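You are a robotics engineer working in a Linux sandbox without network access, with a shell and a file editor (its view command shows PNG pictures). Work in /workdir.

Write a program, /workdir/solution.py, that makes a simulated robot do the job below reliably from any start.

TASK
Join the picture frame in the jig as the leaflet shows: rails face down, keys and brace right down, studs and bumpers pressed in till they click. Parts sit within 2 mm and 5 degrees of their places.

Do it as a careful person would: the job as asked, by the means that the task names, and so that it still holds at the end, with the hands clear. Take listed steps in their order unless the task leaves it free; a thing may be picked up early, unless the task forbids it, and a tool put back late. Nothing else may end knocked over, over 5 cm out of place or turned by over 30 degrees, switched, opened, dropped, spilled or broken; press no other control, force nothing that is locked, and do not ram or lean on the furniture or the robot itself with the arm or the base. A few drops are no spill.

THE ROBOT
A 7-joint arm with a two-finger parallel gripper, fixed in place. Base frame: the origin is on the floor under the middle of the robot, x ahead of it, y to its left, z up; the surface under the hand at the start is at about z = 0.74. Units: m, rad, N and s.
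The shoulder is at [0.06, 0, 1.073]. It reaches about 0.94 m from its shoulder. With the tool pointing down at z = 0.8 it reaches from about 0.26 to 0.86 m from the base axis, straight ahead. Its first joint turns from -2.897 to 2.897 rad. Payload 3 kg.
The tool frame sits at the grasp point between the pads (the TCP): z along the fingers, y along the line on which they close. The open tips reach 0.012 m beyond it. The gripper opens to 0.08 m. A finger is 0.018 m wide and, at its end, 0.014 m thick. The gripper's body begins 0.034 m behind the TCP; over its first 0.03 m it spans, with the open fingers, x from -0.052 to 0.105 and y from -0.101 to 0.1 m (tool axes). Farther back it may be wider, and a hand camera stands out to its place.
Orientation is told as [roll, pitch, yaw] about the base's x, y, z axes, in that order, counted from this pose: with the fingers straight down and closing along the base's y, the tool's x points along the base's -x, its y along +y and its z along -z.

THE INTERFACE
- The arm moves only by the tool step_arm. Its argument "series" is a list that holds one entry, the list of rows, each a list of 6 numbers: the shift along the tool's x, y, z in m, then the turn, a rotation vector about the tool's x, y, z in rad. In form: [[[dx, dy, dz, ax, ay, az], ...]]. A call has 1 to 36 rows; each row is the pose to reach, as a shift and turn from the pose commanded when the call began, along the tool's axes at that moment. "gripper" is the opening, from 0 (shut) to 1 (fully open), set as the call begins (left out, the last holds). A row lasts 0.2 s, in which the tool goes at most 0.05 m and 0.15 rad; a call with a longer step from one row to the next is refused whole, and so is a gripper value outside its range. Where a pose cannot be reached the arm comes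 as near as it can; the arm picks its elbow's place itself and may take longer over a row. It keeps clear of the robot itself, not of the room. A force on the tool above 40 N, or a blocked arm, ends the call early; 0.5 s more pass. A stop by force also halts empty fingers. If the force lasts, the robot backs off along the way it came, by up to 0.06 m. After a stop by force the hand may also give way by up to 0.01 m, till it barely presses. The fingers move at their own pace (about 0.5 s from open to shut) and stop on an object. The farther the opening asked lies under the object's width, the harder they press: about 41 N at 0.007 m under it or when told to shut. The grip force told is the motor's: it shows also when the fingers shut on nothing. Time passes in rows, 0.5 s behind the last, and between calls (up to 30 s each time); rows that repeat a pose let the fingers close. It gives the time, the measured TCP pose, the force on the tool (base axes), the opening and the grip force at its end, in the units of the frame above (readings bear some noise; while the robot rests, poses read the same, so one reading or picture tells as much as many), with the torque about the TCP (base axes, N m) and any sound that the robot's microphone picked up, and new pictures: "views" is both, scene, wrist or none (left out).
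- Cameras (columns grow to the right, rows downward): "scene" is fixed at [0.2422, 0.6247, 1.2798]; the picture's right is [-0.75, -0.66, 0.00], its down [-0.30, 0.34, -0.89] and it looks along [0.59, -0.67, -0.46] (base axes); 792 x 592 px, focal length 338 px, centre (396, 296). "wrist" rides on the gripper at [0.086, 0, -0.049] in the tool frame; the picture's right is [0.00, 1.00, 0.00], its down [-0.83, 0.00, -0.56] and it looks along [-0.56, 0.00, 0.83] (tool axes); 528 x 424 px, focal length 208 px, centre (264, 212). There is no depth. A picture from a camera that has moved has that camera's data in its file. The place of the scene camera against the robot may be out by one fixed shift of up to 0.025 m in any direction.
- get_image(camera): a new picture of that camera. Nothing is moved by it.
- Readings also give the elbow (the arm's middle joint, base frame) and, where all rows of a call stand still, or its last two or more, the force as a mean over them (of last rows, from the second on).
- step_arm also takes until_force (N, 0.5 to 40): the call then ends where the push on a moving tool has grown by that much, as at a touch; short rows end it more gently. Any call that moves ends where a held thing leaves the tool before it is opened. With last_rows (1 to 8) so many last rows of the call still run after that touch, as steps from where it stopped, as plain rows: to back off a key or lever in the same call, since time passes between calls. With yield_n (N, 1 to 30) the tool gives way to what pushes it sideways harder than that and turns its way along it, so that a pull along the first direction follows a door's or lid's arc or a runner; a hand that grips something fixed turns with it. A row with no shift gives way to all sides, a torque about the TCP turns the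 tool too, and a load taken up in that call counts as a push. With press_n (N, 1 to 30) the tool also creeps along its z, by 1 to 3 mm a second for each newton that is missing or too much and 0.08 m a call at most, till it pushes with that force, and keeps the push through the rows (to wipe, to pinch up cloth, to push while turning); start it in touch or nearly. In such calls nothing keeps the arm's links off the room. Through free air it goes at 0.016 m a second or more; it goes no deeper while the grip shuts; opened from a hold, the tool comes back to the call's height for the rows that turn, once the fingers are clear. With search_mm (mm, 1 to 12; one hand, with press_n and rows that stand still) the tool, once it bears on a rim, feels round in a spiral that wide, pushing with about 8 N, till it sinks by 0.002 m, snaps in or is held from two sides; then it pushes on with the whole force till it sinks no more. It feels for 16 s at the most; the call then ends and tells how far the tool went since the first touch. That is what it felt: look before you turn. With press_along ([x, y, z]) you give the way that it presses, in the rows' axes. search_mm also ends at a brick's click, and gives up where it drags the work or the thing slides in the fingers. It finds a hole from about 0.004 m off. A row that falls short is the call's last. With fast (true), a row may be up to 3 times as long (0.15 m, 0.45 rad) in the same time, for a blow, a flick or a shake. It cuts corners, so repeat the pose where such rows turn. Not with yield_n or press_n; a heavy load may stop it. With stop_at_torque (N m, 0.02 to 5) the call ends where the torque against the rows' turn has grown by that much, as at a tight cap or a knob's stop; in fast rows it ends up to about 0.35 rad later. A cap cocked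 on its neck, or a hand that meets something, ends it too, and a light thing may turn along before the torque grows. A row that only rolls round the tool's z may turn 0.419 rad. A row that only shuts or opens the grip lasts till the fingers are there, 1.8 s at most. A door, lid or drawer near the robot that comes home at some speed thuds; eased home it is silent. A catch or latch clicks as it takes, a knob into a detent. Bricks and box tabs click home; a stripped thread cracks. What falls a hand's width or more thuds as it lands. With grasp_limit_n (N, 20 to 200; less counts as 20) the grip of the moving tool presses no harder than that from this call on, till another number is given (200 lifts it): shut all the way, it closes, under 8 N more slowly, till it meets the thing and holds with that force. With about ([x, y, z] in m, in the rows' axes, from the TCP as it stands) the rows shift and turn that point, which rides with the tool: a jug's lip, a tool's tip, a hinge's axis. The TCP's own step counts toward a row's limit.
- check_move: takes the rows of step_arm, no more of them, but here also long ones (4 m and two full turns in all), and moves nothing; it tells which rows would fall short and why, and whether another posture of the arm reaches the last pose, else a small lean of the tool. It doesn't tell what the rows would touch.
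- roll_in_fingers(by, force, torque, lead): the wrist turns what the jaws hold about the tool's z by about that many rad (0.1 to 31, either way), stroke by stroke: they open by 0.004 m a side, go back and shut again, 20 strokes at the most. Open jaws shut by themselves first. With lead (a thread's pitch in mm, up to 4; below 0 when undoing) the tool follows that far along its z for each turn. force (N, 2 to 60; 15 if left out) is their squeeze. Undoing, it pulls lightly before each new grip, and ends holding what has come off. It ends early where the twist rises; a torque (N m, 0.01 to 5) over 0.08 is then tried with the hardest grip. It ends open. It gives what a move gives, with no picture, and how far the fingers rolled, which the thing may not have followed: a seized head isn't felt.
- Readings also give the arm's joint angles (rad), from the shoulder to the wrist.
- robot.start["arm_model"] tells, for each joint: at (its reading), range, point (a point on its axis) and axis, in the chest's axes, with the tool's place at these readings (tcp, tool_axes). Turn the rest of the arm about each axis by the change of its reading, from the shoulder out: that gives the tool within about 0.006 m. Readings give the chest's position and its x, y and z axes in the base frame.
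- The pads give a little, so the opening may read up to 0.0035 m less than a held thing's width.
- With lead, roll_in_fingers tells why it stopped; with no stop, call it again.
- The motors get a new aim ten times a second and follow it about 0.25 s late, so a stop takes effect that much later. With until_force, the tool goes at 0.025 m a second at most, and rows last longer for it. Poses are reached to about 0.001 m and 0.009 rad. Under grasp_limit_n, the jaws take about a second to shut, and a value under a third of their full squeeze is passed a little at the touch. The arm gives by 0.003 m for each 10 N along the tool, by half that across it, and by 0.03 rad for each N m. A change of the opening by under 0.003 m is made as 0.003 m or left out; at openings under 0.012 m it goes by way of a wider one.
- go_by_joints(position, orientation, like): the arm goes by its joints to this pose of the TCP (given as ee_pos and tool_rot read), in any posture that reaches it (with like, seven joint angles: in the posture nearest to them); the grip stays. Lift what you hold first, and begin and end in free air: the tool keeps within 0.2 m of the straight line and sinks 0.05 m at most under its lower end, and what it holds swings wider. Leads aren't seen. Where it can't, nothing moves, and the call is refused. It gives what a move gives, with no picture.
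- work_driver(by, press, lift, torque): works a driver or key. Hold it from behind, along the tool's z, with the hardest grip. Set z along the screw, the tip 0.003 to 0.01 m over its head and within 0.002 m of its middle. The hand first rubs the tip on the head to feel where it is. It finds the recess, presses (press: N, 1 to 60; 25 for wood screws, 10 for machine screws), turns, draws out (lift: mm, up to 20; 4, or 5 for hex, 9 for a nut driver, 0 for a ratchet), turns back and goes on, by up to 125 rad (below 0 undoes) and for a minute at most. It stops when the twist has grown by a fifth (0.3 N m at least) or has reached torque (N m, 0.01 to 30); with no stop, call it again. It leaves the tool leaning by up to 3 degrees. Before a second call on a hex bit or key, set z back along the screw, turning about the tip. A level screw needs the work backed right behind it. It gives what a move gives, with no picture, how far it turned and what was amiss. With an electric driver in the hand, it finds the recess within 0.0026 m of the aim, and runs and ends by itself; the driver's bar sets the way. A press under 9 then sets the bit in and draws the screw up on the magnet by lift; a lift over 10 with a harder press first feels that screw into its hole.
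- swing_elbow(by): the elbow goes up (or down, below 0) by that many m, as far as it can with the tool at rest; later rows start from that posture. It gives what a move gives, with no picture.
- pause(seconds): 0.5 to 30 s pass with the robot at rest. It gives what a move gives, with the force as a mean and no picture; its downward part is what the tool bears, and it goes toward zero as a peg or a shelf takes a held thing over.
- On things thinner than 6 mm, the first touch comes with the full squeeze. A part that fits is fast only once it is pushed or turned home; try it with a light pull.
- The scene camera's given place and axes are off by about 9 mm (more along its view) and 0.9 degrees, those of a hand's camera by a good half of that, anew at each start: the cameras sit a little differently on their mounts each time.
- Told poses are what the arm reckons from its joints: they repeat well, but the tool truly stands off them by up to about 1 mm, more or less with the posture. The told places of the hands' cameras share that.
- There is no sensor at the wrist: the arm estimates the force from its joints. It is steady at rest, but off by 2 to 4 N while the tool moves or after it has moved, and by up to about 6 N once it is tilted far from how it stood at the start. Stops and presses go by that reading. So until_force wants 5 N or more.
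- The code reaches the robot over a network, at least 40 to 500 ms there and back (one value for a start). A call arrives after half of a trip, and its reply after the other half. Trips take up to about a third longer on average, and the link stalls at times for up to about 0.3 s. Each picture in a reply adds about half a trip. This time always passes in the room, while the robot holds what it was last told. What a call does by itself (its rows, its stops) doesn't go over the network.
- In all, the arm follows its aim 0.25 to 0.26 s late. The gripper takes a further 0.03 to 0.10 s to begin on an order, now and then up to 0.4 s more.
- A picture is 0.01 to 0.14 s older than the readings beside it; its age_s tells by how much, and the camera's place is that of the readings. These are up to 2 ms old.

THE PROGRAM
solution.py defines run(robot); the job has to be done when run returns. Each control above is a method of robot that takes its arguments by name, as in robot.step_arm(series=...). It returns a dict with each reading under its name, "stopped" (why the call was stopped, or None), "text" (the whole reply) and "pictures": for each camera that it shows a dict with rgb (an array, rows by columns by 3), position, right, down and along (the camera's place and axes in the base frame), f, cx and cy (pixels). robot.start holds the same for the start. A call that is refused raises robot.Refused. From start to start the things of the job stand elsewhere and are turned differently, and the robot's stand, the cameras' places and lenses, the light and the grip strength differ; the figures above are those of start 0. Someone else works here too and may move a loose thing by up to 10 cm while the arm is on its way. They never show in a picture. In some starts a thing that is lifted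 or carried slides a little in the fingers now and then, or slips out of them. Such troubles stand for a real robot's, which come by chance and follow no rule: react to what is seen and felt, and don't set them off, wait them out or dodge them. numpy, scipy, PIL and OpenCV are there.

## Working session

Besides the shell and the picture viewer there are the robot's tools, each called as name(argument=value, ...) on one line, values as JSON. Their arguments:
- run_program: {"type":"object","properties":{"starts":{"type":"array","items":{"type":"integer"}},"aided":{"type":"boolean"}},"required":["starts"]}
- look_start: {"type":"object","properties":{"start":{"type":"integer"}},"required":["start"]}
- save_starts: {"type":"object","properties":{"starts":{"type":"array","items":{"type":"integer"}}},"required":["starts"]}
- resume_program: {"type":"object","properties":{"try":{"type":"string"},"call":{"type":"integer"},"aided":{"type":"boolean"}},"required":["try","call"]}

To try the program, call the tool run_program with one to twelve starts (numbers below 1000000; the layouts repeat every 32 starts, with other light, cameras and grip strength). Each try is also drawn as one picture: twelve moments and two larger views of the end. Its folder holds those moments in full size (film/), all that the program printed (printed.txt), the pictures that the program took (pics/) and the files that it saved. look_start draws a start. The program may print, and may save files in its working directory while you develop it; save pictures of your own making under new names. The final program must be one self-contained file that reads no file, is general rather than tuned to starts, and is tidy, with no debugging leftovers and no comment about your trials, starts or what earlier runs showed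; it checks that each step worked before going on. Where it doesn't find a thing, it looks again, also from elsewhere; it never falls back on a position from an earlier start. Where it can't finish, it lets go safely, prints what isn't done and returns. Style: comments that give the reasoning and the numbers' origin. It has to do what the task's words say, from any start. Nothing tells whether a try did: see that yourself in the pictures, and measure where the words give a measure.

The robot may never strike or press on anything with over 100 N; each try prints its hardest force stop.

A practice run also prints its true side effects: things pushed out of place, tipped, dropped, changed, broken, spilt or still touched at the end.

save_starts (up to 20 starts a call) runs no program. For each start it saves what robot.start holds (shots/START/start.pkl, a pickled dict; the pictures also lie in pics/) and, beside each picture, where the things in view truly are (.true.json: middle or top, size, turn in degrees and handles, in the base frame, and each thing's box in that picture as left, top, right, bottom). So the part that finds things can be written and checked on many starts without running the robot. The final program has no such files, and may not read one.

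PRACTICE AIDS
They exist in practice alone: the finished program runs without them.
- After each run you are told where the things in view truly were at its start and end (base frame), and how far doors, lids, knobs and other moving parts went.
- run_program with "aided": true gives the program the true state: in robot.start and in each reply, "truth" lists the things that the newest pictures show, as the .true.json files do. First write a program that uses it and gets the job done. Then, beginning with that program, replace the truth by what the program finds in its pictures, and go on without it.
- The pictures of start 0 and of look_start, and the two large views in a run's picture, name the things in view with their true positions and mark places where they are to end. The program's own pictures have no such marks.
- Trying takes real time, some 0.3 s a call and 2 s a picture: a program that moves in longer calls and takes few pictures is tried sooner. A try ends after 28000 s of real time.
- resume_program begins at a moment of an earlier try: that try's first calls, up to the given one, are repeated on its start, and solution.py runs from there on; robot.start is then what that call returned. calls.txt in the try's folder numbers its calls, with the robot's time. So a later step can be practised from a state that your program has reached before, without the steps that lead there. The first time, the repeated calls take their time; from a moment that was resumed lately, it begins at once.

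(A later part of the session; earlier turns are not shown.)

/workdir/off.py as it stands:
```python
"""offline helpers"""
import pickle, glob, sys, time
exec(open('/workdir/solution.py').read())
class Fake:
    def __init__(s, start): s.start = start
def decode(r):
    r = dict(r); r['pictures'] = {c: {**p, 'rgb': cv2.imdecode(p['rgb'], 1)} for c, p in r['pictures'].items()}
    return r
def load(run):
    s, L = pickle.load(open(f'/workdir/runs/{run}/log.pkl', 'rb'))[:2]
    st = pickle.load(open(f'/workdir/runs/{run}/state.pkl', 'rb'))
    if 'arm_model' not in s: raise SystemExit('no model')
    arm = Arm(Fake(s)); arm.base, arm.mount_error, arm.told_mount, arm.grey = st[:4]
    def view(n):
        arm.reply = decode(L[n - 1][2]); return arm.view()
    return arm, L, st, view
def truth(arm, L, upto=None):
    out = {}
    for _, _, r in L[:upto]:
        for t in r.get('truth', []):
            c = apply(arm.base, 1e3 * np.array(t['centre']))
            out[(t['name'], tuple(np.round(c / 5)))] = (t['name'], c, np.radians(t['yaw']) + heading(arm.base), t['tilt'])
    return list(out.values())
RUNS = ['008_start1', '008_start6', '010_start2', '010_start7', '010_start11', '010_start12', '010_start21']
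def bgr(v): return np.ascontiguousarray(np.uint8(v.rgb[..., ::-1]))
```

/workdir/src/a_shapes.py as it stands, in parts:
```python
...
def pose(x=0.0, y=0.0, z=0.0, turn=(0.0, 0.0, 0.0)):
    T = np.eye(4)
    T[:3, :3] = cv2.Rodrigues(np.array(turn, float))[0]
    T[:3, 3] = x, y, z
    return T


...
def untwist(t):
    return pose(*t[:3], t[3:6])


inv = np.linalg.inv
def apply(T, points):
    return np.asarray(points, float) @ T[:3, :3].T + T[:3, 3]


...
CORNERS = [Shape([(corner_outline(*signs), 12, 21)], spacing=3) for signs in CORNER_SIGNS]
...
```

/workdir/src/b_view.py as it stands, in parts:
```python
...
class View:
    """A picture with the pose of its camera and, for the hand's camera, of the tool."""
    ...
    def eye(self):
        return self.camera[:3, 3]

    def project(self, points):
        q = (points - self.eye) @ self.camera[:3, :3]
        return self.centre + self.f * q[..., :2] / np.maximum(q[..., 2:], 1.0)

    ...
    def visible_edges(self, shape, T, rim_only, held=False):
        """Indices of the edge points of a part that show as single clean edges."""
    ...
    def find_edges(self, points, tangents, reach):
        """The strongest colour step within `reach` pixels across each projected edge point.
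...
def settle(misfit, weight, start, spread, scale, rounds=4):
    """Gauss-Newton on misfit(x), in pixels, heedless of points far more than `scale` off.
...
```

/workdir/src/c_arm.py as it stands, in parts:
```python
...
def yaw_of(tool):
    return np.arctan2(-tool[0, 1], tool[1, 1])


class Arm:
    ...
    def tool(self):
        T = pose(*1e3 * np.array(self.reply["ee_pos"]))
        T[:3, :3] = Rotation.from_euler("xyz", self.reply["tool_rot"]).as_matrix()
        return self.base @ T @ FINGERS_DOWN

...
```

```bash
cd /workdir; grep -E "holes|found (pl|bo|sh|br)|relocate|calib|MISHAP" runs/012_start0/notes.txt | head -20 | cut -c1-200; echo; grep -E "in hand|left|searched|touch|pressed|SEATED|MISHAP|rail at|lay down|grip " runs/012_start14/notes.txt | grep -v " run " | cut -c1-170
```

```text
#9 calib [-0.68  2.46  0.62] [0.08 0.39 0.29] jig [654.95 -30.11 750.18] [  0.09  -0.03 -90.02] bias 0.19 found 0.98 588 rms 0.28 grey [103. 103. 103.]
#16   holes [ 0.01 -0.01  0.01 -0.    0.  ]
#16 found plain rail [-323.27   19.92   10.33] 90.07 up 1.00 0.73 True
#16   holes [-0.28 -0.   -0.01 -0.18 -0.  ]
#16 found plain rail [285.47  97.83   9.83] 72.07 up 1.00 0.04 False
#16   holes [0.57 0.8  0.49 0.68 0.39 0.67]
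#16 found bottom rail [-264.78   80.74   10.77] -102.58 up 1.00 0.17 False
#16   holes [-0.01 -0.    0.01  0.   -0.01]
#16 found plain rail [295.51 129.13   9.81] 72.08 up 1.00 0.16 False
#16   holes [1.03 1.67 0.66 0.97]
#16 found bottom rail [-405.83   44.59   10.1 ] -104.20 up 1.00 0.70 True
#16 found short rail [-264.51   82.05   10.26] -102.53 up 1.00 0.77 True
#16 found short rail [285.47  99.09   9.74] 72.58 up 1.00 0.31 False
#16 found short rail [289.64 111.76   9.94] 72.22 up 1.00 0.28 False
#16 found short rail [196.07  70.57  10.59] 90.11 up 1.00 0.67 True
#16 found brace [283.54 102.64   7.02] 71.55 up 1.00 0.74 True
#17   holes [-0.07  0.  ]
#17 relocate bottom rail [-405.83   44.59   10.1 ] -> plain rail [-410.3    40.45   42.01] -105.78 up 0.960 0.51
#17 MISHAP what looked like a bottom rail is a plain rail
#23   holes [0.04 0.07 0.  ]

#22 grip 26.30 27 38.20 [-0.34 -0.12 -0.47  0.   -0.   -0.  ]
#23 in hand bottom rail kept 0.41 new 0.72 [-0.55  0.87  0.7 ] [-0.09 -0.15 -0.04] [TRUE [ 0.  -2.4  1.4] tilt 0 vs 0]
#24 in hand bottom rail kept 0.74 new 0.77 [ 0.61  0.08 -0.31] [-0.08  0.04  0.04] [TRUE [ 1.1 -4.   0.4] tilt 0 vs 0]
#27 rail at [-0.08  0.31 -0.51 -0.    0.    0.  ] [-0.40 -0.40 0.90]
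#30 SEATED bottom rail [-0.01  1.5  -0.02] [-0.1  -0.04  0.  ] 0.79
#36 grip 26.30 27 37.90 [-0.26  0.1   0.58 -0.    0.01  0.  ]
#37 in hand plain rail kept 0.50 new 0.72 [-1.81  0.61  1.6 ] [ 0.08 -0.57 -0.31] [TRUE [0.1 3.1 0.9] tilt 0 vs 0]
#38 in hand plain rail kept 0.65 new 0.77 [ 1.74  0.35 -1.25] [0.05 0.49 0.15] [TRUE [ 1.7  1.6 -0.3] tilt 0 vs 0]
#41 rail at [-0.04  0.64  3.84 -0.   -0.   -0.  ] [-0.30 1.00 2.10]
#44 SEATED plain rail [-1.05 -0.05  0.01] [-0.04  0.07  0.45] 0.81
#51 grip 26.70 27 37.80 [ 0.36 -0.02  0.47  0.    0.   -0.  ]
#52 in hand short rail kept 0.30 new 0.80 [-0.44  0.95  0.02] [-0.02 -0.03 -0.04] [TRUE [ 0.1 -3.4  0.3] tilt 0 vs 0]
#54 in hand short rail kept 0.84 new 0.85 [-0.04 -0.02  0.1 ] [-0.05  0.02 -0.02] [TRUE [ 0.7 -3.4  0.4] tilt 0 vs 0]
#57 rail at [-0.2  -0.15 -0.54  0.   -0.    0.  ] [-1.10 0.60 2.60]
#60 SEATED short rail [-0.65  0.11  0.15] [-0.04 -0.05  0.02] 0.74
#66 grip 26.70 27 37.80 [-0.45 -0.32 -0.02  0.    0.    0.  ]
#67 in hand short rail kept 0.53 new 0.79 [-0.03  0.87  0.17] [-0.02  0.03 -0.17] [TRUE [-0.2  2.9  0.8] tilt 0 vs 0]
#68 in hand short rail kept 0.81 new 0.81 [0.01 0.04 0.  ] [-0.03 -0.01 -0.04] [TRUE [0.4 2.4 0.6] tilt 0 vs 0]
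#71 rail at [-0.36 -0.86  4.27  0.    0.    0.  ] [-0.60 0.70 2.10]
#71 MISHAP the short rail caught on its way down
#71 lay down short rail True [200.92 -20.37  23.  ] -12.67 0.00
#82 grip 26.70 27 37.80 [ 0.2  -0.19  0.33  0.    0.   -0.01]
#83 in hand short rail kept 0.44 new 0.84 [-0.62  0.93  0.01] [-0.09  0.01  0.25] [TRUE [-0.4  2.7  0.8] tilt 0 vs 0]
#84 in hand short rail kept 0.82 new 0.82 [ 0.02 -0.02  0.02] [-0.05 -0.01  0.03] [TRUE [-0.3  2.   0.5] tilt 0 vs 0]
#87 rail at [ 0.07 -0.56 -0.12  0.    0.    0.  ] [-1.70 2.10 3.90]
#90 SEATED short rail [ 0.19 -0.84  0.19] [-0.02  0.05  0.03] 0.78
#96 grip 18.90 20.00 38.10 [ 0.35  0.14 -0.24 -0.   -0.    0.  ]
#97 in hand key kept 0.62 new 0.69 [-0.08  0.26 -0.13] [-0.01  1.22  0.  ] [TRUE [0.5 0.1 0.3] tilt 0 vs 0]
#98 MISHAP the part slipped out of the fingers
#107 grip 18.90 20.00 37.90 [ 0.01  0.16 -0.21 -0.   -0.    0.  ]
#108 in hand key kept 0.57 new 0.77 [0.14 0.31 0.22] [-0.02  1.23  0.01] [TRUE [1.1 0.5 1.1] tilt 1 vs 0]
#109 in hand key kept 0.83 new 0.81 [0.14 0.26 0.21] [-0.02  0.47  0.01] [TRUE [0.7 0.1 1.3] tilt 0 vs 0]
#116 left key 5.40 [-0.06  0.49] []
#117 searched -2.80 [ 0.99 -0.23] stopped in row 3: it sank and bears agai
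#121 touch -1.08
#122 pressed -1.18 [-7.00 1.60 20.90] False
#124 SEATED key [-0.18 -0.05 -0.16] [0.07 0.   0.12] 0.82
#130 grip 18.90 20.00 38.40 [ 0.25  0.26  0.49  0.   -0.    0.  ]
#131 in hand key kept 0.74 new 0.82 [0.06 0.34 0.09] [-0.03  0.88  0.02] [TRUE [0.6 0.1 1.1] tilt 1 vs 0]
#132 in hand key kept 0.23 new 0.77 [0.61 0.31 1.02] [-0.02 -0.87  0.01] [TRUE [-0.6 -0.2  2.7] tilt 1 vs 0]
#139 left key 0.94 [0.09 0.35] []
#143 touch -0.65
#144 pressed -0.75 [-6.60 6.30 23.70] False
#146 SEATED key [ 0.1   0.95 -0.  ] [ 0.07 -0.    0.29] 0.67
#152 grip 19.10 20.00 38.10 [ 0.46 -0.28  0.47 -0.   -0.01 -0.  ]
#153 in hand key kept 0.75 new 0.82 [-0.17  0.23 -0.28] [-0.01  0.76  0.01] [TRUE [0.5 0.4 0.3] tilt 0 vs 0]
#154 in hand key kept 0.84 new 0.84 [-0.15  0.17 -0.25] [-0.01  0.88  0.01] [TRUE [ 0.4 -0.1  0.8] tilt 1 vs 0]
#159 left key 0.02 [0.26 0.16] []
#163 touch -0.54
#164 pressed -0.64 [-9.10 4.10 20.60] False
#166 SEATED key [-0.32  0.56 -0.01] [ 0.06  0.01 -0.25] 0.79
#172 grip 18.90 20.00 37.90 [-0.12 -0.57 -0.18 -0.    0.   -0.  ]
#173 in hand key kept 0.80 new 0.82 [-0.02  0.34 -0.04] [-0.01  0.86  0.01] [TRUE [ 0.4 -0.4  0.7] tilt 0 vs 0]
#174 in hand key kept 0.77 new 0.81 [-0.02  0.32 -0.03] [-0.02  0.54  0.01] [TRUE [-0.3 -0.   0.7] tilt 0 vs 0]
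#181 left key -0.06 [-0.3  -0.31] []
#185 touch -0.98
#186 pressed -0.98 [-9.90 1.30 21.50] False
#188 SEATED key [ 1.53  1.03 -0.15] [ 0.07 -0.01  0.36] 0.78
#196 grip 20.80 22 37.90 [-0.53 -0.2  -0.46  0.    0.    0.01]
#197 in hand brace kept 0.43 new 0.88 [-0.    0.92 -0.62] [-0.03  0.29  0.14] [TRUE [0.1 0.3 1.3] tilt 0 vs 0]
#198 in hand brace kept 0.83 new 0.82 [-0.04 -0.01  0.04] [-0.01 -0.04 -0.  ] [TRUE [-0.5 -1.1  1. ] tilt 0 vs 0]
#202 left brace 0.21 [ 0.06 -0.15] []
#206 touch -0.86
#207 pressed -0.96 [-4.00 1.60 20.40] False
#209 SEATED brace [ 0.45 -0.02  0.31] [ 0.01 -0.01 -0.24] 0.77
#215 grip 14.60 15.60 38.10 [-0.21  0.31 -0.2   0.   -0.   -0.  ]
#216 lay down stud True [208.14 -20.    17.32] 122.87 34.38
#227 grip 14.30 15.60 37.90 [ 0.16  0.63 -0.37  0.   -0.    0.  ]
#228 in hand stud kept 0.52 new 0.80 [0.55 0.5  0.88] [-0.01  0.3  -0.  ] [TRUE [ 1.6 -0.2  0.8] tilt 90 vs 90]
#229 in hand stud kept 0.16 new 0.90 [0.58 0.07 0.93] [ 0.   10.78  0.  ] [TRUE [ 1.2 -0.1  1.3] tilt 60 vs 60]
#236 left stud 0.45 [ 0.38 -0.01] []
#240 touch 0.42
#241 pressed -0.88 [-6.20 1.10 21.60] True
#243 SEATED stud [ 0.32  1.84 -0.08] [ 0.01 -0.01  0.  ] 0.71
#249 grip 14.40 15.60 38.10 [ 0.68  0.26  0.02 -0.    0.   -0.  ]
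#250 in hand stud kept 0.32 new 0.50 [-0.32  0.35 -0.51] [-0.01 -3.13  0.  ] [TRUE [-0.   0.2  0.4] tilt 90 vs 90]
#252 in hand stud kept 0.56 new 0.69 [0.19 0.4  0.26] [-0.02 -0.52  0.  ] [TRUE [ 0.1 -1.   1.4] tilt 39 vs 40]
#259 left stud 4.51 [-2.47 -0.3 ] []
#260 searched -3.19 [ 0.33 -2.46] stopped in row 3: it sank and bears agai
#264 touch 0.56
#265 pressed -0.74 [-5.70 1.10 21.70] True
#267 SEATED stud [-0.14  1.25 -0.11] [ 0.02 -0.01  0.  ] 0.75
#273 grip 14.60 17.90 38.30 [-0.43  0.21  0.14  0.    0.    0.  ]
#274 in hand bumper kept 0.30 new 0.41 [0.8  0.1  1.46] [  0.   -10.76   0.  ] [TRUE [ 0.3 -0.  -0.5] tilt 2 vs 0]
#275 in hand bumper kept 0.26 new 0.30 [0.16 0.06 0.27] [-0.    3.42  0.  ] [TRUE [0.6 0.7 0.2] tilt 2 vs 0]
#282 left bumper 0.10 [-0.3  -0.89] []
#286 touch 0.76
#287 pressed -0.74 [-5.20 0.50 22.30] True
#289 SEATED bumper [ 0.05  1.93 -0.26] [ 0.01  0.   -0.  ] 0.94
#295 grip 14.60 17.90 37.60 [-0.27 -0.02  0.09  0.   -0.   -0.  ]
#296 in hand bumper kept 0.39 new 0.42 [0.81 0.24 1.33] [ -0.01 -10.74   0.  ] [TRUE [ 0.4  0.5 -0.2] tilt 1 vs 0]
#297 in hand bumper kept 0.42 new 0.49 [0.82 0.23 1.34] [ -0.01 -10.8   -0.  ] [TRUE [ 0.6 -0.2  0.6] tilt 1 vs 0]
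#301 left bumper 0.10 [-0.12  0.07] []
#305 touch 1.21
#306 pressed -0.49 [-3.40 0.80 21.80] True
#308 SEATED bumper [ 0.24  1.91 -0.26] [ 0.01 -0.    0.  ] 0.93
```

```bash
cd /workdir && grep -E "found (st|bu|ke)|spot" runs/012_start0/notes.txt | head -24 | cut -c1-120; cat > t_fing.py <<'EOF'
from off import *
arm, L, st, view = load('012_start14')
ims=[]
for n in (3, 5):
    v = view(n); im = bgr(v)[245:365, 110:230]
    ims.append(cv2.resize(im, None, fx=6, fy=6, interpolation=cv2.INTER_CUBIC))
cv2.imwrite('/tmp/m.png', np.hstack(ims))
EOF
python3 t_fing.py
```

```text
#16   spot 388.00 58.00 0.65
#16 found key [385.06  56.04  18.79] 179.66 up 1.00 0.77 True
#16   spot 388.00 8.00 0.63
#16 found key [385.09   5.82  18.94] 179.97 up 1.00 0.78 True
#16   spot 388.00 -44.00 0.62
#16 found key [384.98 -44.35  19.09] 179.79 up 1.00 0.78 True
#16   spot 390.00 -94.00 0.61
#16 found key [385.25 -94.28  19.04] 0.80 up 1.00 0.83 True
#16   spot 312.00 -70.00 0.58
#16 found stud [315.36 -68.55   8.02] -147.81 up -0.00 0.55 True
#16   spot 238.00 -166.00 0.43
#16 found key [ 236.12 -165.62    0.85] 56.02 up 0.00 0.51 True
#16   spot -404.00 46.00 0.20
#16 found stud [-404.     46.     18.89] 0.00 up 1.00 0.20 True
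#16   spot -282.00 -144.00 0.69
#16 found bumper [-282.55 -144.31   10.02] 0.00 up 1.00 0.89 True
#16   spot -160.00 -164.00 0.66
#16 found bumper [-158.9  -162.13    0.9 ] 0.00 up 1.00 0.90 True
```

View /tmp/m.png

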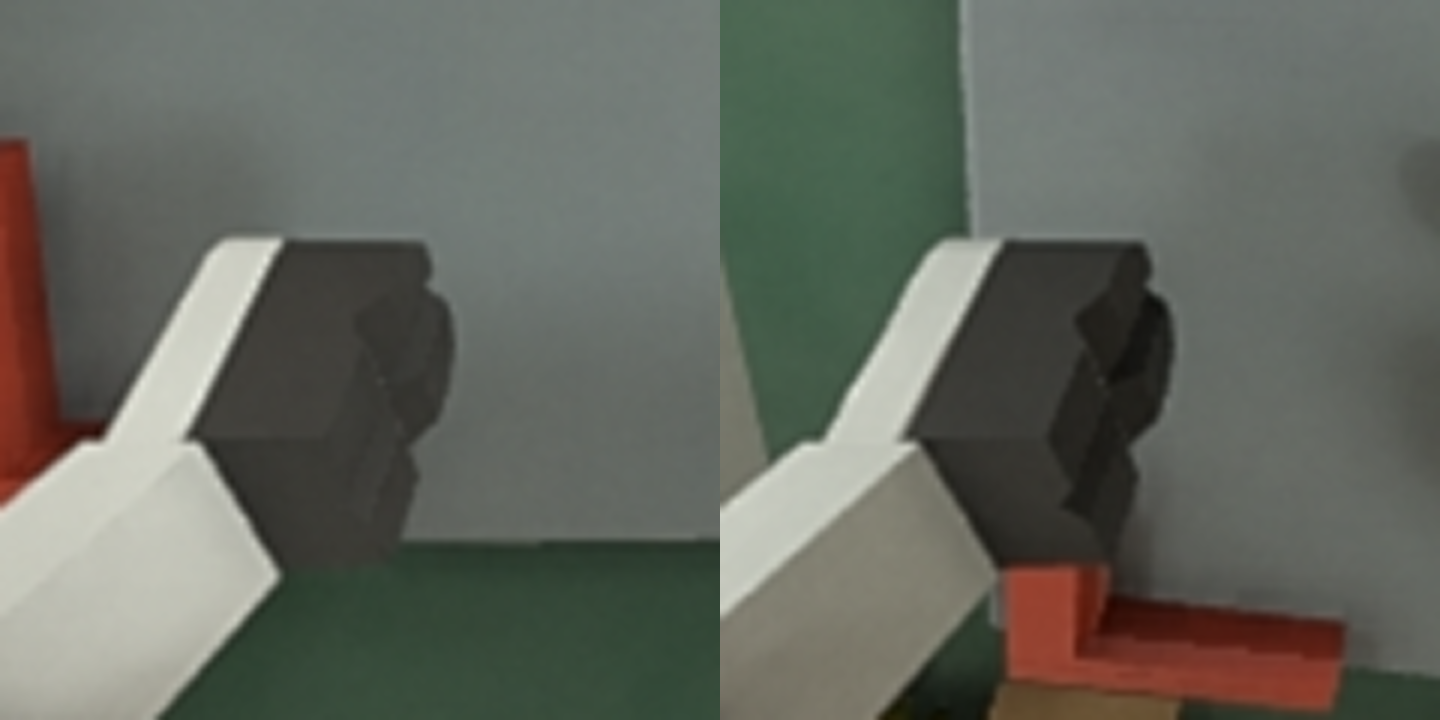

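```bash
cd /workdir && cat > t_fing.py <<'EOF'
from off import *
def marks(g, w):
    z1, z0, a = g; P, Tn = [], []
    for s in (-1, 1):
        for z in np.linspace(-3, 10, 7): P.append((9, s*(w/2+a), z)); Tn.append((0,0,1))
        for y in np.linspace(2, 8, 5): P.append((9, s*(w/2+y), z1)); Tn.append((0,1,0))
        for y in np.linspace(1.5, 6, 4): P.append((-9, s*(w/2+y), z0)); Tn.append((0,1,0))
    return np.array(P, float), np.array(Tn, float)
for run in RUNS + ['011_start3', '012_start14', '012_start0', '010_start28']:
    try: arm, L, st, view = load(run)
    except Exception as e: print(run, e); continue
    vs = [view(n) for n in range(2, 12) if L[n-1][2].get('pictures') and L[n-1][2]['grip_width'] > 0.079]
    x = np.zeros(6); g0 = np.array([12, -6, 9.5])
    def pts(x, v): 
        P, Tn = marks(g0 + x[:3], v.opening); return apply(v.tool @ pose(0, x[3], 0, (x[4], 0, 0)), P), Tn @ v.tool[:3,:3].T
    for reach in (6, 4, 2, 1.5):
        seen = [v.find_edges(*pts(x, v), reach) for v in vs]
        mis = lambda x: np.concatenate([((v.project(pts(x, v)[0]) - uv) * n).sum(1) for v, (uv, n, w) in zip(vs, seen)])
        w = np.concatenate([s[2] for s in seen])
        x = settle(mis, w, x, np.array([5, 5, 5, 5, 0.05, 1]), reach / 3)
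    print(run, len(vs), 'z1 z0 a', (g0 + x[:3]).round(2), 'y', x[3].round(2), 'roll', (1e3*x[4]).round(1), 'rms %.2f' % (1.48*np.median(np.abs(mis(x)))), 'found %.2f' % np.mean((abs(mis(x)) < 1) & (w > .2)), vs[0].opening, 'f', vs[0].f)
EOF
python3 t_fing.py
```

```text
008_start1 10 z1 z0 a [ 9.13 -5.85  9.51] y -1.17 roll -1.0 rms 0.18 found 0.94 80.0 f 207.9
008_start6 10 z1 z0 a [11.65 -7.1   8.96] y 1.2 roll 2.4 rms 0.42 found 0.68 79.9 f 207.9
010_start2 10 z1 z0 a [ 9.28 -5.21  8.91] y -0.82 roll -0.2 rms 0.19 found 0.94 80.10000000000001 f 207.9
010_start7 10 z1 z0 a [ 9.63 -4.93  9.27] y 0.24 roll 1.0 rms 0.24 found 0.96 79.9 f 207.9
010_start11 9 z1 z0 a [11.08 -6.49  8.7 ] y -0.76 roll 0.2 rms 0.24 found 0.71 80.0 f 207.9
010_start12 10 z1 z0 a [ 9.92 -4.93  9.78] y 0.25 roll 2.1 rms 0.15 found 1.00 79.9 f 207.9
010_start21 10 z1 z0 a [ 9.3  -5.04  8.51] y -0.22 roll 0.4 rms 0.25 found 0.91 80.0 f 207.9
011_start3 9 z1 z0 a [ 9.51 -5.28  9.39] y 0.52 roll 2.1 rms 0.18 found 0.98 80.0 f 207.9
012_start14 9 z1 z0 a [ 8.98 -5.8   8.98] y 0.97 roll -0.0 rms 0.16 found 0.94 80.0 f 207.9
012_start0 9 z1 z0 a [ 8.91 -5.84  9.19] y -0.63 roll 1.2 rms 0.17 found 0.93 80.0 f 207.9
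010_start28 [Errno 2] No such file or directory: '/workdir/runs/010_start28/state.pkl'
```

```bash
cd /workdir && cat > t_cal.py <<'EOF'
from off import *
def marks(w):
    P, Tn = [], []
    for s in (-1, 1):
        for z in np.linspace(-3, 7, 6): P.append((9, s*(w/2+9.2), z)); Tn.append((0,0,1))
        for y in np.linspace(2, 8, 5): P.append((9, s*(w/2+y), 9.33)); Tn.append((0,1,0))
        for y in np.linspace(1.5, 6, 4): P.append((-9, s*(w/2+y), -5.36)); Tn.append((0,1,0))
    return np.array(P, float), np.array(Tn, float)
def gather(views):
    seen = []
    for k, view in enumerate(views):
        for corner in CORNERS:
            index = view.visible_edges(corner, np.eye(4), True)
            outer = (np.abs(corner.points[index, :2]) > (120, 90)).any(1)
            end = (np.abs(corner.points[index, :2]) < (75.5, 45.5)).any(1)
            hidden = ((view.eye - corner.points[index]) * corner.other[index]).sum(1) < 0
            keep = (outer | end)
            if keep.any():
                points = corner.points[index[keep]]
                uv, normal, weight = view.find_edges(points, corner.tangents[index[keep]], 2)
                out = view.project(points + corner.other[index[keep]]) - view.project(points)
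                normal *= np.sign((out * normal).sum(1, keepdims=True))
                seen.append((k, points, uv, normal, hidden[keep], weight))
    return seen
def fit(views, seen, lens, per, perrot=1e-6):
    n = len(views); cams = [v.camera for v in views]; f, c = views[0].f, views[0].centre
    spread = np.r_[6,6,6,.015,.015,.015, 20,20,10,.003,.003,.1, .3, np.array([10,5,5,.05])*lens+1e-6, np.tile([per]*3+[perrot]*3, n)]
    def mis(x):
        out = []
        C = [inv(untwist(x[6:])) @ pose(*x[17+6*k:20+6*k]) @ cams[k] @ untwist(x) @ pose(turn=x[20+6*k:23+6*k]) for k in range(n)]
        for k, P, uv, nn, h, w in seen:
            q = (P - C[k][:3,3]) @ C[k][:3,:3]; q = q[:,:2]/q[:,2:]
            p = c + x[14:16] + (f + x[13]) * q * (1 + x[16]*(q**2).sum(1, keepdims=True))
            out.append(((p - uv)*nn).sum(1) + x[12]*h)
        return np.concatenate(out)
    w = np.concatenate([s[-1] for s in seen])
    x = settle(mis, w*6, np.zeros(len(spread)), spread, 0.6, 5)
    return x, 1.48*np.median(np.abs(mis(x)[w>.2]))
if __name__ == '__main__':
  for run in RUNS + ['011_start3', '012_start14', '012_start0']:
    arm, L, st, view = load(run)
    ns = [n for n in range(1, 16) if L[n-1][2].get('pictures')]
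    vs = [view(n) for n in ns]; k = max(i for i, v in enumerate(vs[:5]) if abs(v.eye[2]-235) < 6); vs = vs[k:k+8]
    seen = gather(vs); o = run[4:]
    x, r = fit(vs, seen, 0, 1e-6); o += ' base %.2f' % r
    x, r = fit(vs, seen, 1, 1e-6); o += ' | lens %.2f %s' % (r, x[13:17].round(3))
    x, r = fit(vs, seen, 0, .5, .002); o += ' | per %.2f %s %s sd %s' % (r, x[:3].round(1), (1e3*x[3:6]).round(1), (x[17:].reshape(-1,6).std(0)*(1,1,1,1e3,1e3,1e3)).round(1))
    x, r = fit(vs, seen, 1, .5, .002); o += ' | both %.2f %s' % (r, x[13:17].round(3))
    print(o)
EOF
python3 t_cal.py
```

```text
Traceback (most recent call last):
  File "/workdir/t_cal.py", line 43, in <module>
    vs = [view(n) for n in ns]; k = max(i for i, v in enumerate(vs[:5]) if abs(v.eye[2]-235) < 6); vs = vs[k:k+8]
                                    ~~~^^^^^^^^^^^^^^^^^^^^^^^^^^^^^^^^^^^^^^^^^^^^^^^^^^^^^^^^^^
ValueError: max() iterable argument is empty
```

```bash
cd /workdir && sed -i 's/k = max(i for i, v in enumerate(vs\[:5\]) if abs(v.eye\[2\]-235) < 6)/k = min(range(5), key=lambda i: abs(vs[i].eye[2]-235))/' t_cal.py && python3 t_cal.py
```

```text
start1 base 0.28 | lens 0.28 [ 0.613  0.014  0.204 -0.001] | per 0.12 [-0.  -0.2  0.5] [ 0.4 -0.7 -0.1] sd [0.2 0.2 0.3 0.3 0.5 0.6] | both 0.12 [ 1.023 -0.057 -0.525 -0.   ]
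start6 base 0.25 | lens 0.25 [ 0.471  0.096  0.218 -0.001] | per 0.14 [-0.6 -0.2  0.6] [ 0.2  2.5 -1.3] sd [0.1 0.2 0.4 0.7 0.6 0.4] | both 0.13 [ 1.548e+00 -1.000e-01 -4.150e-01 -1.000e-03]
start2 base 0.22 | lens 0.24 [ 0.854  0.683  0.588 -0.002] | per 0.13 [ 0.1 -0.  -0. ] [ 0.3 -0.7  0.1] sd [0.2 0.2 0.4 0.5 0.4 0.4] | both 0.11 [ 2.101  0.157 -0.724  0.   ]
start7 base 0.27 | lens 0.26 [ 0.188 -0.055  0.64   0.   ] | per 0.17 [ 0.1 -0.3  0.3] [-0.1 -0.5  0.8] sd [0.1 0.2 0.3 0.5 0.6 0.6] | both 0.16 [ 1.319e+00 -2.190e-01 -3.970e-01 -1.000e-03]
start11 base 0.21 | lens 0.21 [ 0.416 -0.213  0.395 -0.001] | per 0.12 [ 0.2  0.1 -0.1] [ 0.3 -0.9  1.6] sd [0.1 0.2 0.3 0.5 0.4 0.3] | both 0.11 [ 1.373e+00 -8.400e-02 -5.100e-01 -1.000e-03]
start12 base 0.20 | lens 0.19 [ 1.363e+00  3.330e-01  3.040e-01 -1.000e-03] | per 0.10 [ 0.4 -0.1  0.3] [-0.1 -2.1  1.4] sd [0.1 0.2 0.5 0.4 0.5 0.4] | both 0.09 [ 1.572e+00 -1.150e-01  2.210e-01 -1.000e-03]
start21 base 0.28 | lens 0.29 [ 0.533 -0.135 -0.225 -0.002] | per 0.17 [0.2 0.1 0.1] [ 0.7 -0.9  0.9] sd [0.1 0.2 0.3 0.4 0.7 0.6] | both 0.16 [ 0.682 -0.14  -0.319 -0.001]
start3 base 0.23 | lens 0.25 [ 0.215  0.206 -0.031 -0.002] | per 0.11 [-0.3  0.2 -0.1] [ 0.4  1.6 -2.6] sd [0.2 0.2 0.4 1.1 0.7 0.4] | both 0.11 [ 1.335e+00 -6.700e-02 -9.750e-01 -1.000e-03]
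start14 base 0.17 | lens 0.18 [ 0.188 -0.002  0.228  0.001] | per 0.10 [ 0.3 -0.1  0.1] [-0.3 -1.5  0.8] sd [0.2 0.2 0.3 0.4 0.6 0.3] | both 0.10 [ 1.163e+00 -9.700e-02 -6.270e-01 -1.000e-03]
start0 base 0.31 | lens 0.31 [-0.122  0.071  0.022 -0.001] | per 0.09 [-0.4 -0.2  0.4] [ 0.2  1.6 -1.6] sd [0.2 0.3 0.3 0.7 0.5 0.4] | both 0.10 [ 0.802 -0.196 -0.781 -0.001]
```

```bash
cd /workdir && cat > t_cal2.py <<'EOF'
from t_cal import *
def fit2(arm, views, seen, fingers, per=.4, perrot=.001, common=1e-6):
    n = len(views); cams = [v.camera for v in views]; f, c = views[0].f, views[0].centre
    spread = np.r_[6,6,6,.015,.015,.015, 20,20,10,.003,.003,.1, .3, [common]*3, 1e-6, np.tile([per]*3+[perrot]*3, n)]
    P0, Tn = marks(80); x = np.zeros(len(spread))
    def proj(C, P):
        q = (P - C[:3,3]) @ C[:3,:3]; return c + f*q[:,:2]/q[:,2:]
    for reach in (4, 2, 1.5):
        fs = []
        for v in views:
            keep = v.camera; v.camera = keep @ untwist(x); fs.append(v.find_edges(apply(v.tool, P0), Tn @ v.tool[:3,:3].T, reach)); v.camera = keep
        def mis(x):
            out = []
            C = []
            for k in range(n):
                tcp = pose(*views[k].tool[:3,3])
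                C.append(inv(untwist(x[6:])) @ tcp @ pose(*x[17+6*k:20+6*k], x[20+6*k:23+6*k] + x[13:16]) @ inv(tcp) @ cams[k] @ untwist(x))
            for k, P, uv, nn, h, w in seen: out.append(((proj(C[k], P) - uv)*nn).sum(1) + x[12]*h)
            p = proj(arm.mount @ untwist(x), P0)
            for uv, nn, w in fs: out.append(((p - uv)*nn).sum(1))
            return np.concatenate(out)
        w = np.concatenate([s[-1]*6 for s in seen] + [s[2]*fingers for s in fs])
        x = settle(mis, w, x, spread, reach/3, 4)
    r = mis(x); m = sum(len(s[1]) for s in seen)
    return x, 1.48*np.median(np.abs(r[:m])), 1.48*np.median(np.abs(r[m:]))
for run in RUNS + ['011_start3', '012_start14', '012_start0']:
    arm, L, st, view = load(run)
    ns = [n for n in range(1, 16) if L[n-1][2].get('pictures')]
    vs = [view(n) for n in ns]; k = min(range(5), key=lambda i: abs(vs[i].eye[2]-235)); vs = vs[k:k+8]
    seen = gather(vs); o = run[4:]
    for fingers, common in ((0, 1e-6), (3, 1e-6), (3, .005)):
        x, r, rf = fit2(arm, vs, seen, fingers, common=common)
        o += ' | %.2f %.2f %s %s sd %s' % (r, rf, x[:3].round(1), (1e3*x[3:6]).round(1), (x[17:].reshape(-1,6).std(0)*(1,1,1,1e3,1e3,1e3)).round(1)[:3])
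    print(o, (1e3*x[13:16]).round(1))
EOF
python3 t_cal2.py
```

```text
start1 | 0.12 0.85 [ 0.  -0.2  0.5] [ 0.3 -0.7 -0.4] sd [0.2 0.2 0.2] | 0.12 0.22 [1.2 0.1 0.8] [ 0.6 -0.9 -0.8] sd [0.4 0.8 0.3] | 0.12 0.22 [1.2 0.1 0.8] [ 0.6 -0.9 -0.8] sd [0.4 0.8 0.3] [-0.3 -0.4  0.8]
start6 | 0.14 1.19 [-0.5 -0.2  0.6] [-0.   2.3 -1. ] sd [0.1 0.2 0.4] | 0.15 0.43 [-1.1 -1.1  1. ] [-0.1  1.1  2.2] sd [0.4 0.6 0.3] | 0.15 0.43 [-1.1 -1.1  1. ] [-0.1  1.   2.4] sd [0.4 0.6 0.3] [ 0.2 -0.   2.2]
start2 | 0.13 0.82 [ 0.1 -0.   0. ] [ 0.1 -0.6 -0.1] sd [0.2 0.2 0.4] | 0.14 0.17 [ 1.  -0.1 -0.4] [-0.1 -1.5  0.3] sd [0.4 0.5 0.4] | 0.14 0.17 [ 1.  -0.1 -0.4] [-0.1 -1.4  0.2] sd [0.4 0.5 0.4] [ 0.7 -0.9 -0.2]
start7 | 0.17 1.27 [ 0.1 -0.2  0.2] [-0.1 -0.5  0.8] sd [0.1 0.2 0.3] | 0.17 0.23 [-0.1  0.2 -0.3] [-0.1 -0.5  1.1] sd [0.2 0.2 0.3] | 0.17 0.23 [-0.1  0.2 -0.3] [-0.1 -0.7  1.3] sd [0.2 0.2 0.3] [-0.8  0.9  1.7]
start11 | 0.12 1.02 [ 0.1  0.1 -0.1] [ 0.2 -0.7  1.1] sd [0.1 0.1 0.3] | 0.12 0.26 [ 1.1 -1.   0.3] [-0.1 -1.7  1.6] sd [0.6 0.6 0.3] | 0.12 0.26 [ 1.1 -1.   0.3] [-0.  -1.7  1.6] sd [0.6 0.6 0.3] [ 1.1 -0.7  0.8]
start12 | 0.10 1.74 [ 0.3 -0.1  0.3] [-0.2 -1.7  0.8] sd [0.2 0.2 0.4] | 0.10 0.18 [0.1 0.7 0.5] [ 0.3 -1.9  2.4] sd [0.5 0.3 0.5] | 0.10 0.17 [0.1 0.7 0.5] [ 0.3 -2.   2.5] sd [0.5 0.2 0.5] [ 0.9 -0.2  1.2]
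start21 | 0.16 1.46 [0.2 0.1 0.1] [ 0.5 -0.9  1. ] sd [0.2 0.2 0.3] | 0.17 0.21 [ 0.5 -0.4 -1.2] [ 0.  -1.5  1.4] sd [0.6 0.3 0.3] | 0.17 0.21 [ 0.5 -0.4 -1.2] [ 0.1 -1.5  1.5] sd [0.6 0.3 0.2] [ 1.2 -1.   0.8]
start3 | 0.11 0.71 [-0.3  0.1 -0.1] [ 0.3  1.4 -2. ] sd [0.2 0.1 0.3] | 0.12 0.15 [-0.3  0.3  0.2] [ 0.4 -0.4  2. ] sd [0.3 0.3 0.3] | 0.12 0.15 [-0.3  0.3  0.2] [ 0.3 -0.6  2.2] sd [0.3 0.3 0.3] [-0.9 -0.   3. ]
start14 | 0.10 0.59 [ 0.3 -0.2  0.2] [-0.3 -1.5  0.8] sd [0.1 0.1 0.3] | 0.10 0.27 [-0.8 -0.4  0. ] [-0.2 -0.7  0.3] sd [0.3 0.7 0.3] | 0.10 0.26 [-0.9 -0.4  0. ] [-0.1 -0.5  0.1] sd [0.3 0.7 0.3] [ 0.1 -0.  -2.3]
start0 | 0.09 0.59 [-0.3 -0.2  0.4] [ 0.1  1.5 -1.3] sd [0.2 0.2 0.3] | 0.09 0.13 [ 0.7 -0.2  0.4] [ 0.1 -0.1  0.8] sd [0.3 0.5 0.3] | 0.09 0.13 [ 0.7 -0.2  0.4] [ 0.  -0.1  0.9] sd [0.3 0.5 0.3] [-0.9 -2.   2.4]
```

```bash
cd /workdir && grep calib runs/012_start14/notes.txt runs/011_start3/notes.txt | cut -c1-200; cat > t_cal3.py <<'EOF'
from t_cal import *
src = open('t_cal2.py').read().split('for run in')[0]; exec(src)
for run in sys.argv[1:]:
    arm, L, st, view = load(run)
    ns = [n for n in range(1, len(L)) if L[n-1][2].get('pictures')]
    vs = [view(n) for n in ns[:14]]; k = min(range(5), key=lambda i: abs(vs[i].eye[2]-235)); vs = vs[k:k+8]
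    x, r, rf = fit2(arm, vs, gather(vs), 3, per=1.0, perrot=.002)
    print(run, 'jig', x[6:9].round(2), (1e3*x[9:12]).round(1))
    for v, n, d in zip(vs, ns[k:], x[17:].reshape(-1, 6)):
        print('  yaw %4d tilt %3d' % (np.degrees(yaw_of(v.tool)), np.degrees(np.arcsin(v.tool[2,0]))), v.tool[:3,3].round(), np.round(L[n-1][2]['joint angles'],1), (d[:3]-x[6:9]).round(2), (1e3*d[3:]).round(1))
EOF
python3 t_cal3.py 012_start14 008_start1 008_start6
```

```text
runs/012_start14/notes.txt:#9 calib [-0.88 -2.21 -1.87] [-0.07  0.03  0.07] jig [ 605.02 -129.19  750.06] [  0.05   0.06 -89.88] bias 0.28 found 0.99 602 rms 0.15 grey [120. 129. 125.]
runs/011_start3/notes.txt:#10 calib [-2.25 -0.97 -5.95] [ 0.54 -0.2  -0.19] jig [655.07  70.28 749.67] [  0.02  -0.03 -90.14] bias 0.28 found 0.97 581 rms 0.21 grey [101. 106. 106.]
012_start14 jig [ 0.64 -0.22 -0.09] [ 0.2 -0.9 -0.7]
  yaw   89 tilt   0 [ -1.  -1. 185.] [-0.   0.2 -0.2  2.2  0.1  0.7 -0.3] [-0.37  0.06 -0.5 ] [1.3 1.4 0.4]
  yaw   89 tilt  25 [-0. 38. 82.] [-0.   0.7 -0.2  1.6  0.   1.3 -0.2] [-1.08  0.36 -0.25] [-0.1  0.4 -0.1]
  yaw   44 tilt   0 [11.  2. 75.] [ 0.1  0.5 -0.3  2.2  0.3  0.6  0.4] [-0.64  0.88  0.32] [ 0.6 -0.5  0.2]
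  yaw   15 tilt   0 [-40. -36.  59.] [ 0.2  0.4 -0.4  2.3  0.3  0.4  0.9] [-0.05  1.2   0.38] [-1.3 -0.8 -0.2]
  yaw  112 tilt -11 [-87. -19.  78.] [-0.2  0.4  0.2  2.4  0.2  0.2 -0.7] [-0.99 -0.06  0.22] [-0.1  0.1 -0.6]
  yaw   67 tilt   0 [ 83. -29.  59.] [-0.2  0.5 -0.2  2.2  0.2  0.5 -0.1] [-0.79  1.19  0.24] [ 0.2 -0.   0.1]
  yaw  164 tilt   0 [ 35. -32.  60.] [-0.4  0.4  0.1  2.3 -0.1  0.5 -1.5] [-0.62 -0.84  0.16] [-0.9 -0.1  0. ]
  yaw  164 tilt  22 [-9.  1. 70.] [-0.   0.5 -0.1  2.1 -0.6  0.7 -1. ] [-0.56 -0.99  0.12] [ 0.2 -0.1  0. ]
008_start1 jig [-0.65  0.07 -0.43] [-0.5  0.7  0.8]
  yaw   90 tilt   0 [ -6.  -6. 184.] [ 0.9  0.5 -0.   1.8  0.   0.9  0.1] [ 1.19 -0.33 -0.24] [1.1 0.6 0.4]
  yaw   89 tilt  25 [-5. 23. 81.] [0.9 1.1 0.  0.9 0.  1.6 0.1] [ 0.75 -0.2   0.65] [ 0.2 -0.6 -0.9]
  yaw   44 tilt   0 [ 8. -1. 74.] [ 1.   0.7 -0.2  1.8  0.2  0.7  0.8] [ 0.15 -1.2   0.53] [ 0.4 -0.3  0.8]
  yaw   15 tilt   0 [-40. -39.  59.] [ 1.2  0.6 -0.3  1.9  0.2  0.6  1.3] [-0.04 -1.26  0.49] [-1.1 -0.4 -0.4]
  yaw  113 tilt -11 [-92. -27.  78.] [ 0.9  0.6  0.1  2.  -0.1  0.4 -0.1] [1.32 0.76 0.23] [-0.1 -0.  -0.3]
  yaw   67 tilt   0 [ 77. -33.  59.] [ 0.8  0.6 -0.1  1.9  0.1  0.6  0.3] [ 0.86 -0.49  0.53] [-0.2 -0.3  0.8]
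  yaw  164 tilt   0 [ 32. -43.  59.] [ 0.6  0.6  0.2  1.9 -0.2  0.6 -1.1] [0.85 1.12 0.65] [-0.3  0.8  0.1]
  yaw  164 tilt  22 [-13. -10.  69.] [ 0.9  0.8  0.1  1.6 -0.5  1.  -0.8] [0.16 1.03 0.59] [ 0.2 -0.1 -0.4]
008_start6 jig [ 0.77 -0.37 -1.07] [-0.3  0.7 -2. ]
  yaw   89 tilt   0 [  4.   6. 183.] [-0.6  0.2  0.6  2.2 -0.2  0.8  0.1] [-0.95  0.08  0.18] [ 2.5 -0.8 -0.5]
  yaw   89 tilt  25 [ 5. 46. 82.] [-0.4  0.8  0.4  1.6 -0.3  1.3  0.1] [-0.74  1.05  0.83] [-0.5  0.1  0.1]
  yaw   44 tilt   0 [14.  9. 74.] [-0.4  0.5  0.3  2.2 -0.3  0.5  0.9] [-0.2   0.81  1.32] [-0.   0.2  0.3]
  yaw   15 tilt   0 [-34. -28.  58.] [-0.2  0.4  0.2  2.3 -0.2  0.4  1.4] [0.05 1.13 1.26] [-0.4 -0.6 -0.4]
  yaw  112 tilt -11 [-82. -12.  77.] [-0.5  0.4  0.5  2.4 -0.6  0.2  0.1] [-1.33  0.74  1.15] [ 0.2 -1.1 -0.9]
  yaw   67 tilt   0 [ 88. -22.  59.] [-0.6  0.5  0.4  2.2 -0.3  0.5  0.4] [-0.89  0.65  1.08] [ 0.  -0.   0.8]
  yaw  164 tilt   0 [ 41. -24.  58.] [-0.8  0.5  0.7  2.3 -0.6  0.5 -1. ] [-0.93 -0.85  1.47] [-0.5  0.6  0.4]
  yaw  164 tilt  22 [-4.  8. 69.] [-0.5  0.6  0.5  2.1 -0.9  0.9 -0.6] [-1.16 -0.65  1.27] [-1.   1.3  0.5]
```

```bash
cd /workdir && grep -E "  rail |place" runs/012_start14/notes.txt | cut -c1-120; grep -E "^#(2[4-9]|3[89]|4[0-2]) " runs/012_start14/notes.txt | grep run | cut -c1-150
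```

```text
#109   rail bottom rail [-0.07  0.68] -0.97 1.00 50
#109   rail short rail [-0.3  -0.22] -0.57 1.00 36
#109   place [-0.6  0.5] [-0.39  0.03]
#119   place [-0.6  0.5] [-0.39  0.03]
#132   rail bottom rail [-0.47  0.12] -1.21 1.00 50
#132   rail short rail [ 0.21 -0.33] 0.82 1.00 36
#132   place [-0.34  0.33] [ 0.42 -0.12]
#141   place [-0.34  0.33] [ 0.42 -0.12]
#154   rail plain rail [-0.49 -0.39] 0.83 0.62 32
#154   rail short rail [ 0.43 -1.15] -0.50 1.00 32
#154   place [0.02 0.68] [0.53 1.14]
#161   place [0.02 0.68] [0.53 1.14]
#174   rail plain rail [-0.41 -0.78] 0.94 1.00 31
#174   rail short rail [-0.54  0.  ] -0.51 1.00 32
#174   place [0.78 0.19] [0.41 0.36]
#183   place [0.78 0.19] [0.41 0.36]
#189   rail bottom rail [-0.16  0.61] 1.80 1.00 57
#190   rail plain rail [-0.41 -1.26] 0.94 1.00 25
#229   rail short rail [-1.46 -0.04] -0.34 1.00 39
#229   place [-0.04  1.46]
#238   place [-0.04  1.46]
#252   rail short rail [ 0.81 -0.12] -0.44 1.00 42
#252   place [0.12 0.81]
#262   place [0.12 0.81]
#275   rail bottom rail [-0.22  1.03] -0.19 1.00 57
#275   rail short rail [-1.13  0.42] -0.18 0.75 16
#275   place [-0.22  1.04]
#284   place [-0.22  1.04]
#297   rail bottom rail [-0.1   1.26] -1.62 0.96 57
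#297   rail short rail [0.91 0.25] -0.65 0.88 17
#297   place [-0.1   1.16]
#303   place [-0.1   1.16]
#24   run 14 [-19.8  -70.64  62.48] -> [-19.31 -70.28  62.21] [0.40 1.60 0.40] 26.30 {}  []
#25   run 2 [-19.8  -70.57  62.48] -> [-20.31 -70.48  62.21] [1.30 1.60 0.80] 26.30 {}  []
#26   run 9 [-19.8  -70.57  45.48] -> [-19.5  -71.38  45.41] [0.20 0.30 0.40] 26.30 {'until_force': 8}  []
#27   run 8 [-19.8  -70.87  33.98] -> [-19.88 -70.28  35.01] [-0.40 -0.40 0.90] 26.30 {'until_force': 12}  []
#28   run 4 [-19.88 -70.28  35.01] -> [-20.08 -70.27  34.91] [-0.50 0.00 0.80] 34.30 {'gripper': 0.42874999999999996}  []
#29   run 3 [-20.08 -70.27  59.91] -> [-19.71 -70.58  59.91] [1.60 0.40 1.20] 34.30 {}  []
#38   run 16 [-18.52  72.11  62.34] -> [-18.31  71.22  62.42] [0.80 1.80 -0.10] 26.30 {}  []
#39   run 2 [-18.52  72.46  62.34] -> [-18.6   72.92  62.12] [-0.10 1.20 0.20] 26.30 {}  []
#40   run 9 [-18.52  72.46  45.34] -> [-18.28  72.62  46.22] [-0.60 0.30 0.60] 26.30 {'until_force': 8}  []
#41   run 9 [-18.52  72.76  33.84] -> [-18.48  71.82  39.22] [-0.30 1.00 2.10] 26.30 {'until_force': 12} stopped in row 9: the force on the tool chang
#42   run 4 [-18.48  71.82  39.22] -> [-18.87  72.82  39.02] [0.10 0.60 0.80] 34.30 {'gripper': 0.42874999999999996}  []
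```

```bash
cd /workdir && cat > t_fing.py <<'EOF'
from t_cal import *
for run in RUNS + ['011_start3', '012_start14', '012_start0']:
    arm, L, st, view = load(run)
    ns = [n for n in range(1, 16) if L[n-1][2].get('pictures')]
    vs = [view(n) for n in ns]; k = min(range(5), key=lambda i: abs(vs[i].eye[2]-235)); vs = vs[k:k+8]
    P, Tn = marks(80); o = run[4:].ljust(8)
    mean = View({'rgb': np.mean([v.rgb for v in vs], 0), 'f': vs[0].f, 'cx': vs[0].centre[0]+.5, 'cy': vs[0].centre[1]+.5}, arm.mount)
    for v in vs: v.camera = arm.mount
    for group in (vs, [mean]):
        x = np.zeros(3)
        for reach in (5, 3, 2, 1.5):
            seen = [v.find_edges(P + x, Tn, reach) for v in group]
            mis = lambda x: np.concatenate([((v.project(P + x) - uv) * n).sum(1) for v, (uv, n, w) in zip(group, seen)])
            w = np.concatenate([s[2] for s in seen])
            x = settle(mis, w * 24 / len(group), x, np.ones(3), reach / 3)
        r = mis(x).reshape(len(group), 2, 15)
        o += ' %s rms %.2f found %.2f A %.2f B %.2f C %.2f |' % (x.round(2), 1.48*np.median(np.abs(r)), np.mean((abs(mis(x)) < 1) & (w > .2)), np.median(r[:,0,:6]), np.median(r[:,:,6:11]), np.median(r[:,:,11:]))
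    print(o)
EOF
python3 t_fing.py
```

```text
start1   [ 0.51 -1.2  -0.65] rms 0.22 found 0.99 A 0.06 B -0.15 C 0.19 | [ 0.5  -1.2  -0.62] rms 0.17 found 1.00 A 0.04 B -0.13 C 0.12 |
start6   [-0.37  1.17 -1.45] rms 0.32 found 0.94 A 0.13 B -0.22 C 0.37 | [-0.38  1.18 -1.45] rms 0.20 found 1.00 A 0.09 B -0.21 C 0.26 |
start2   [-0.38 -0.81  0.32] rms 0.16 found 1.00 A -0.00 B 0.06 C -0.06 | [-0.39 -0.82  0.34] rms 0.12 found 1.00 A -0.07 B 0.08 C -0.09 |
start7   [0.06 0.23 0.36] rms 0.23 found 0.98 A -0.01 B 0.12 C -0.06 | [0.02 0.23 0.39] rms 0.23 found 1.00 A -0.06 B 0.24 C -0.16 |
start11  [-0.73 -0.8  -0.71] rms 0.21 found 0.99 A 0.09 B -0.20 C 0.12 | [-0.73 -0.8  -0.71] rms 0.19 found 1.00 A 0.02 B -0.21 C 0.13 |
start12  [ 0.9   0.22 -0.11] rms 0.19 found 1.00 A -0.01 B -0.04 C 0.02 | [ 0.89  0.22 -0.08] rms 0.11 found 1.00 A -0.01 B -0.03 C -0.01 |
start21  [-1.03 -0.29  0.79] rms 0.22 found 0.97 A -0.02 B 0.05 C -0.05 | [-1.04 -0.29  0.81] rms 0.13 found 1.00 A -0.02 B 0.08 C -0.05 |
start3   [ 0.34  0.48 -0.1 ] rms 0.24 found 0.99 A -0.02 B 0.11 C -0.02 | [ 0.34  0.48 -0.09] rms 0.20 found 1.00 A -0.04 B 0.13 C -0.05 |
start14  [-0.3   0.97 -0.22] rms 0.26 found 0.99 A 0.09 B -0.19 C 0.21 | [-0.31  0.97 -0.2 ] rms 0.16 found 1.00 A 0.08 B -0.16 C 0.17 |
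start0   [ 0.03 -0.64 -0.48] rms 0.14 found 1.00 A 0.06 B -0.03 C 0.04 | [ 0.03 -0.65 -0.48] rms 0.15 found 1.00 A 0.04 B 0.05 C 0.02 |
```

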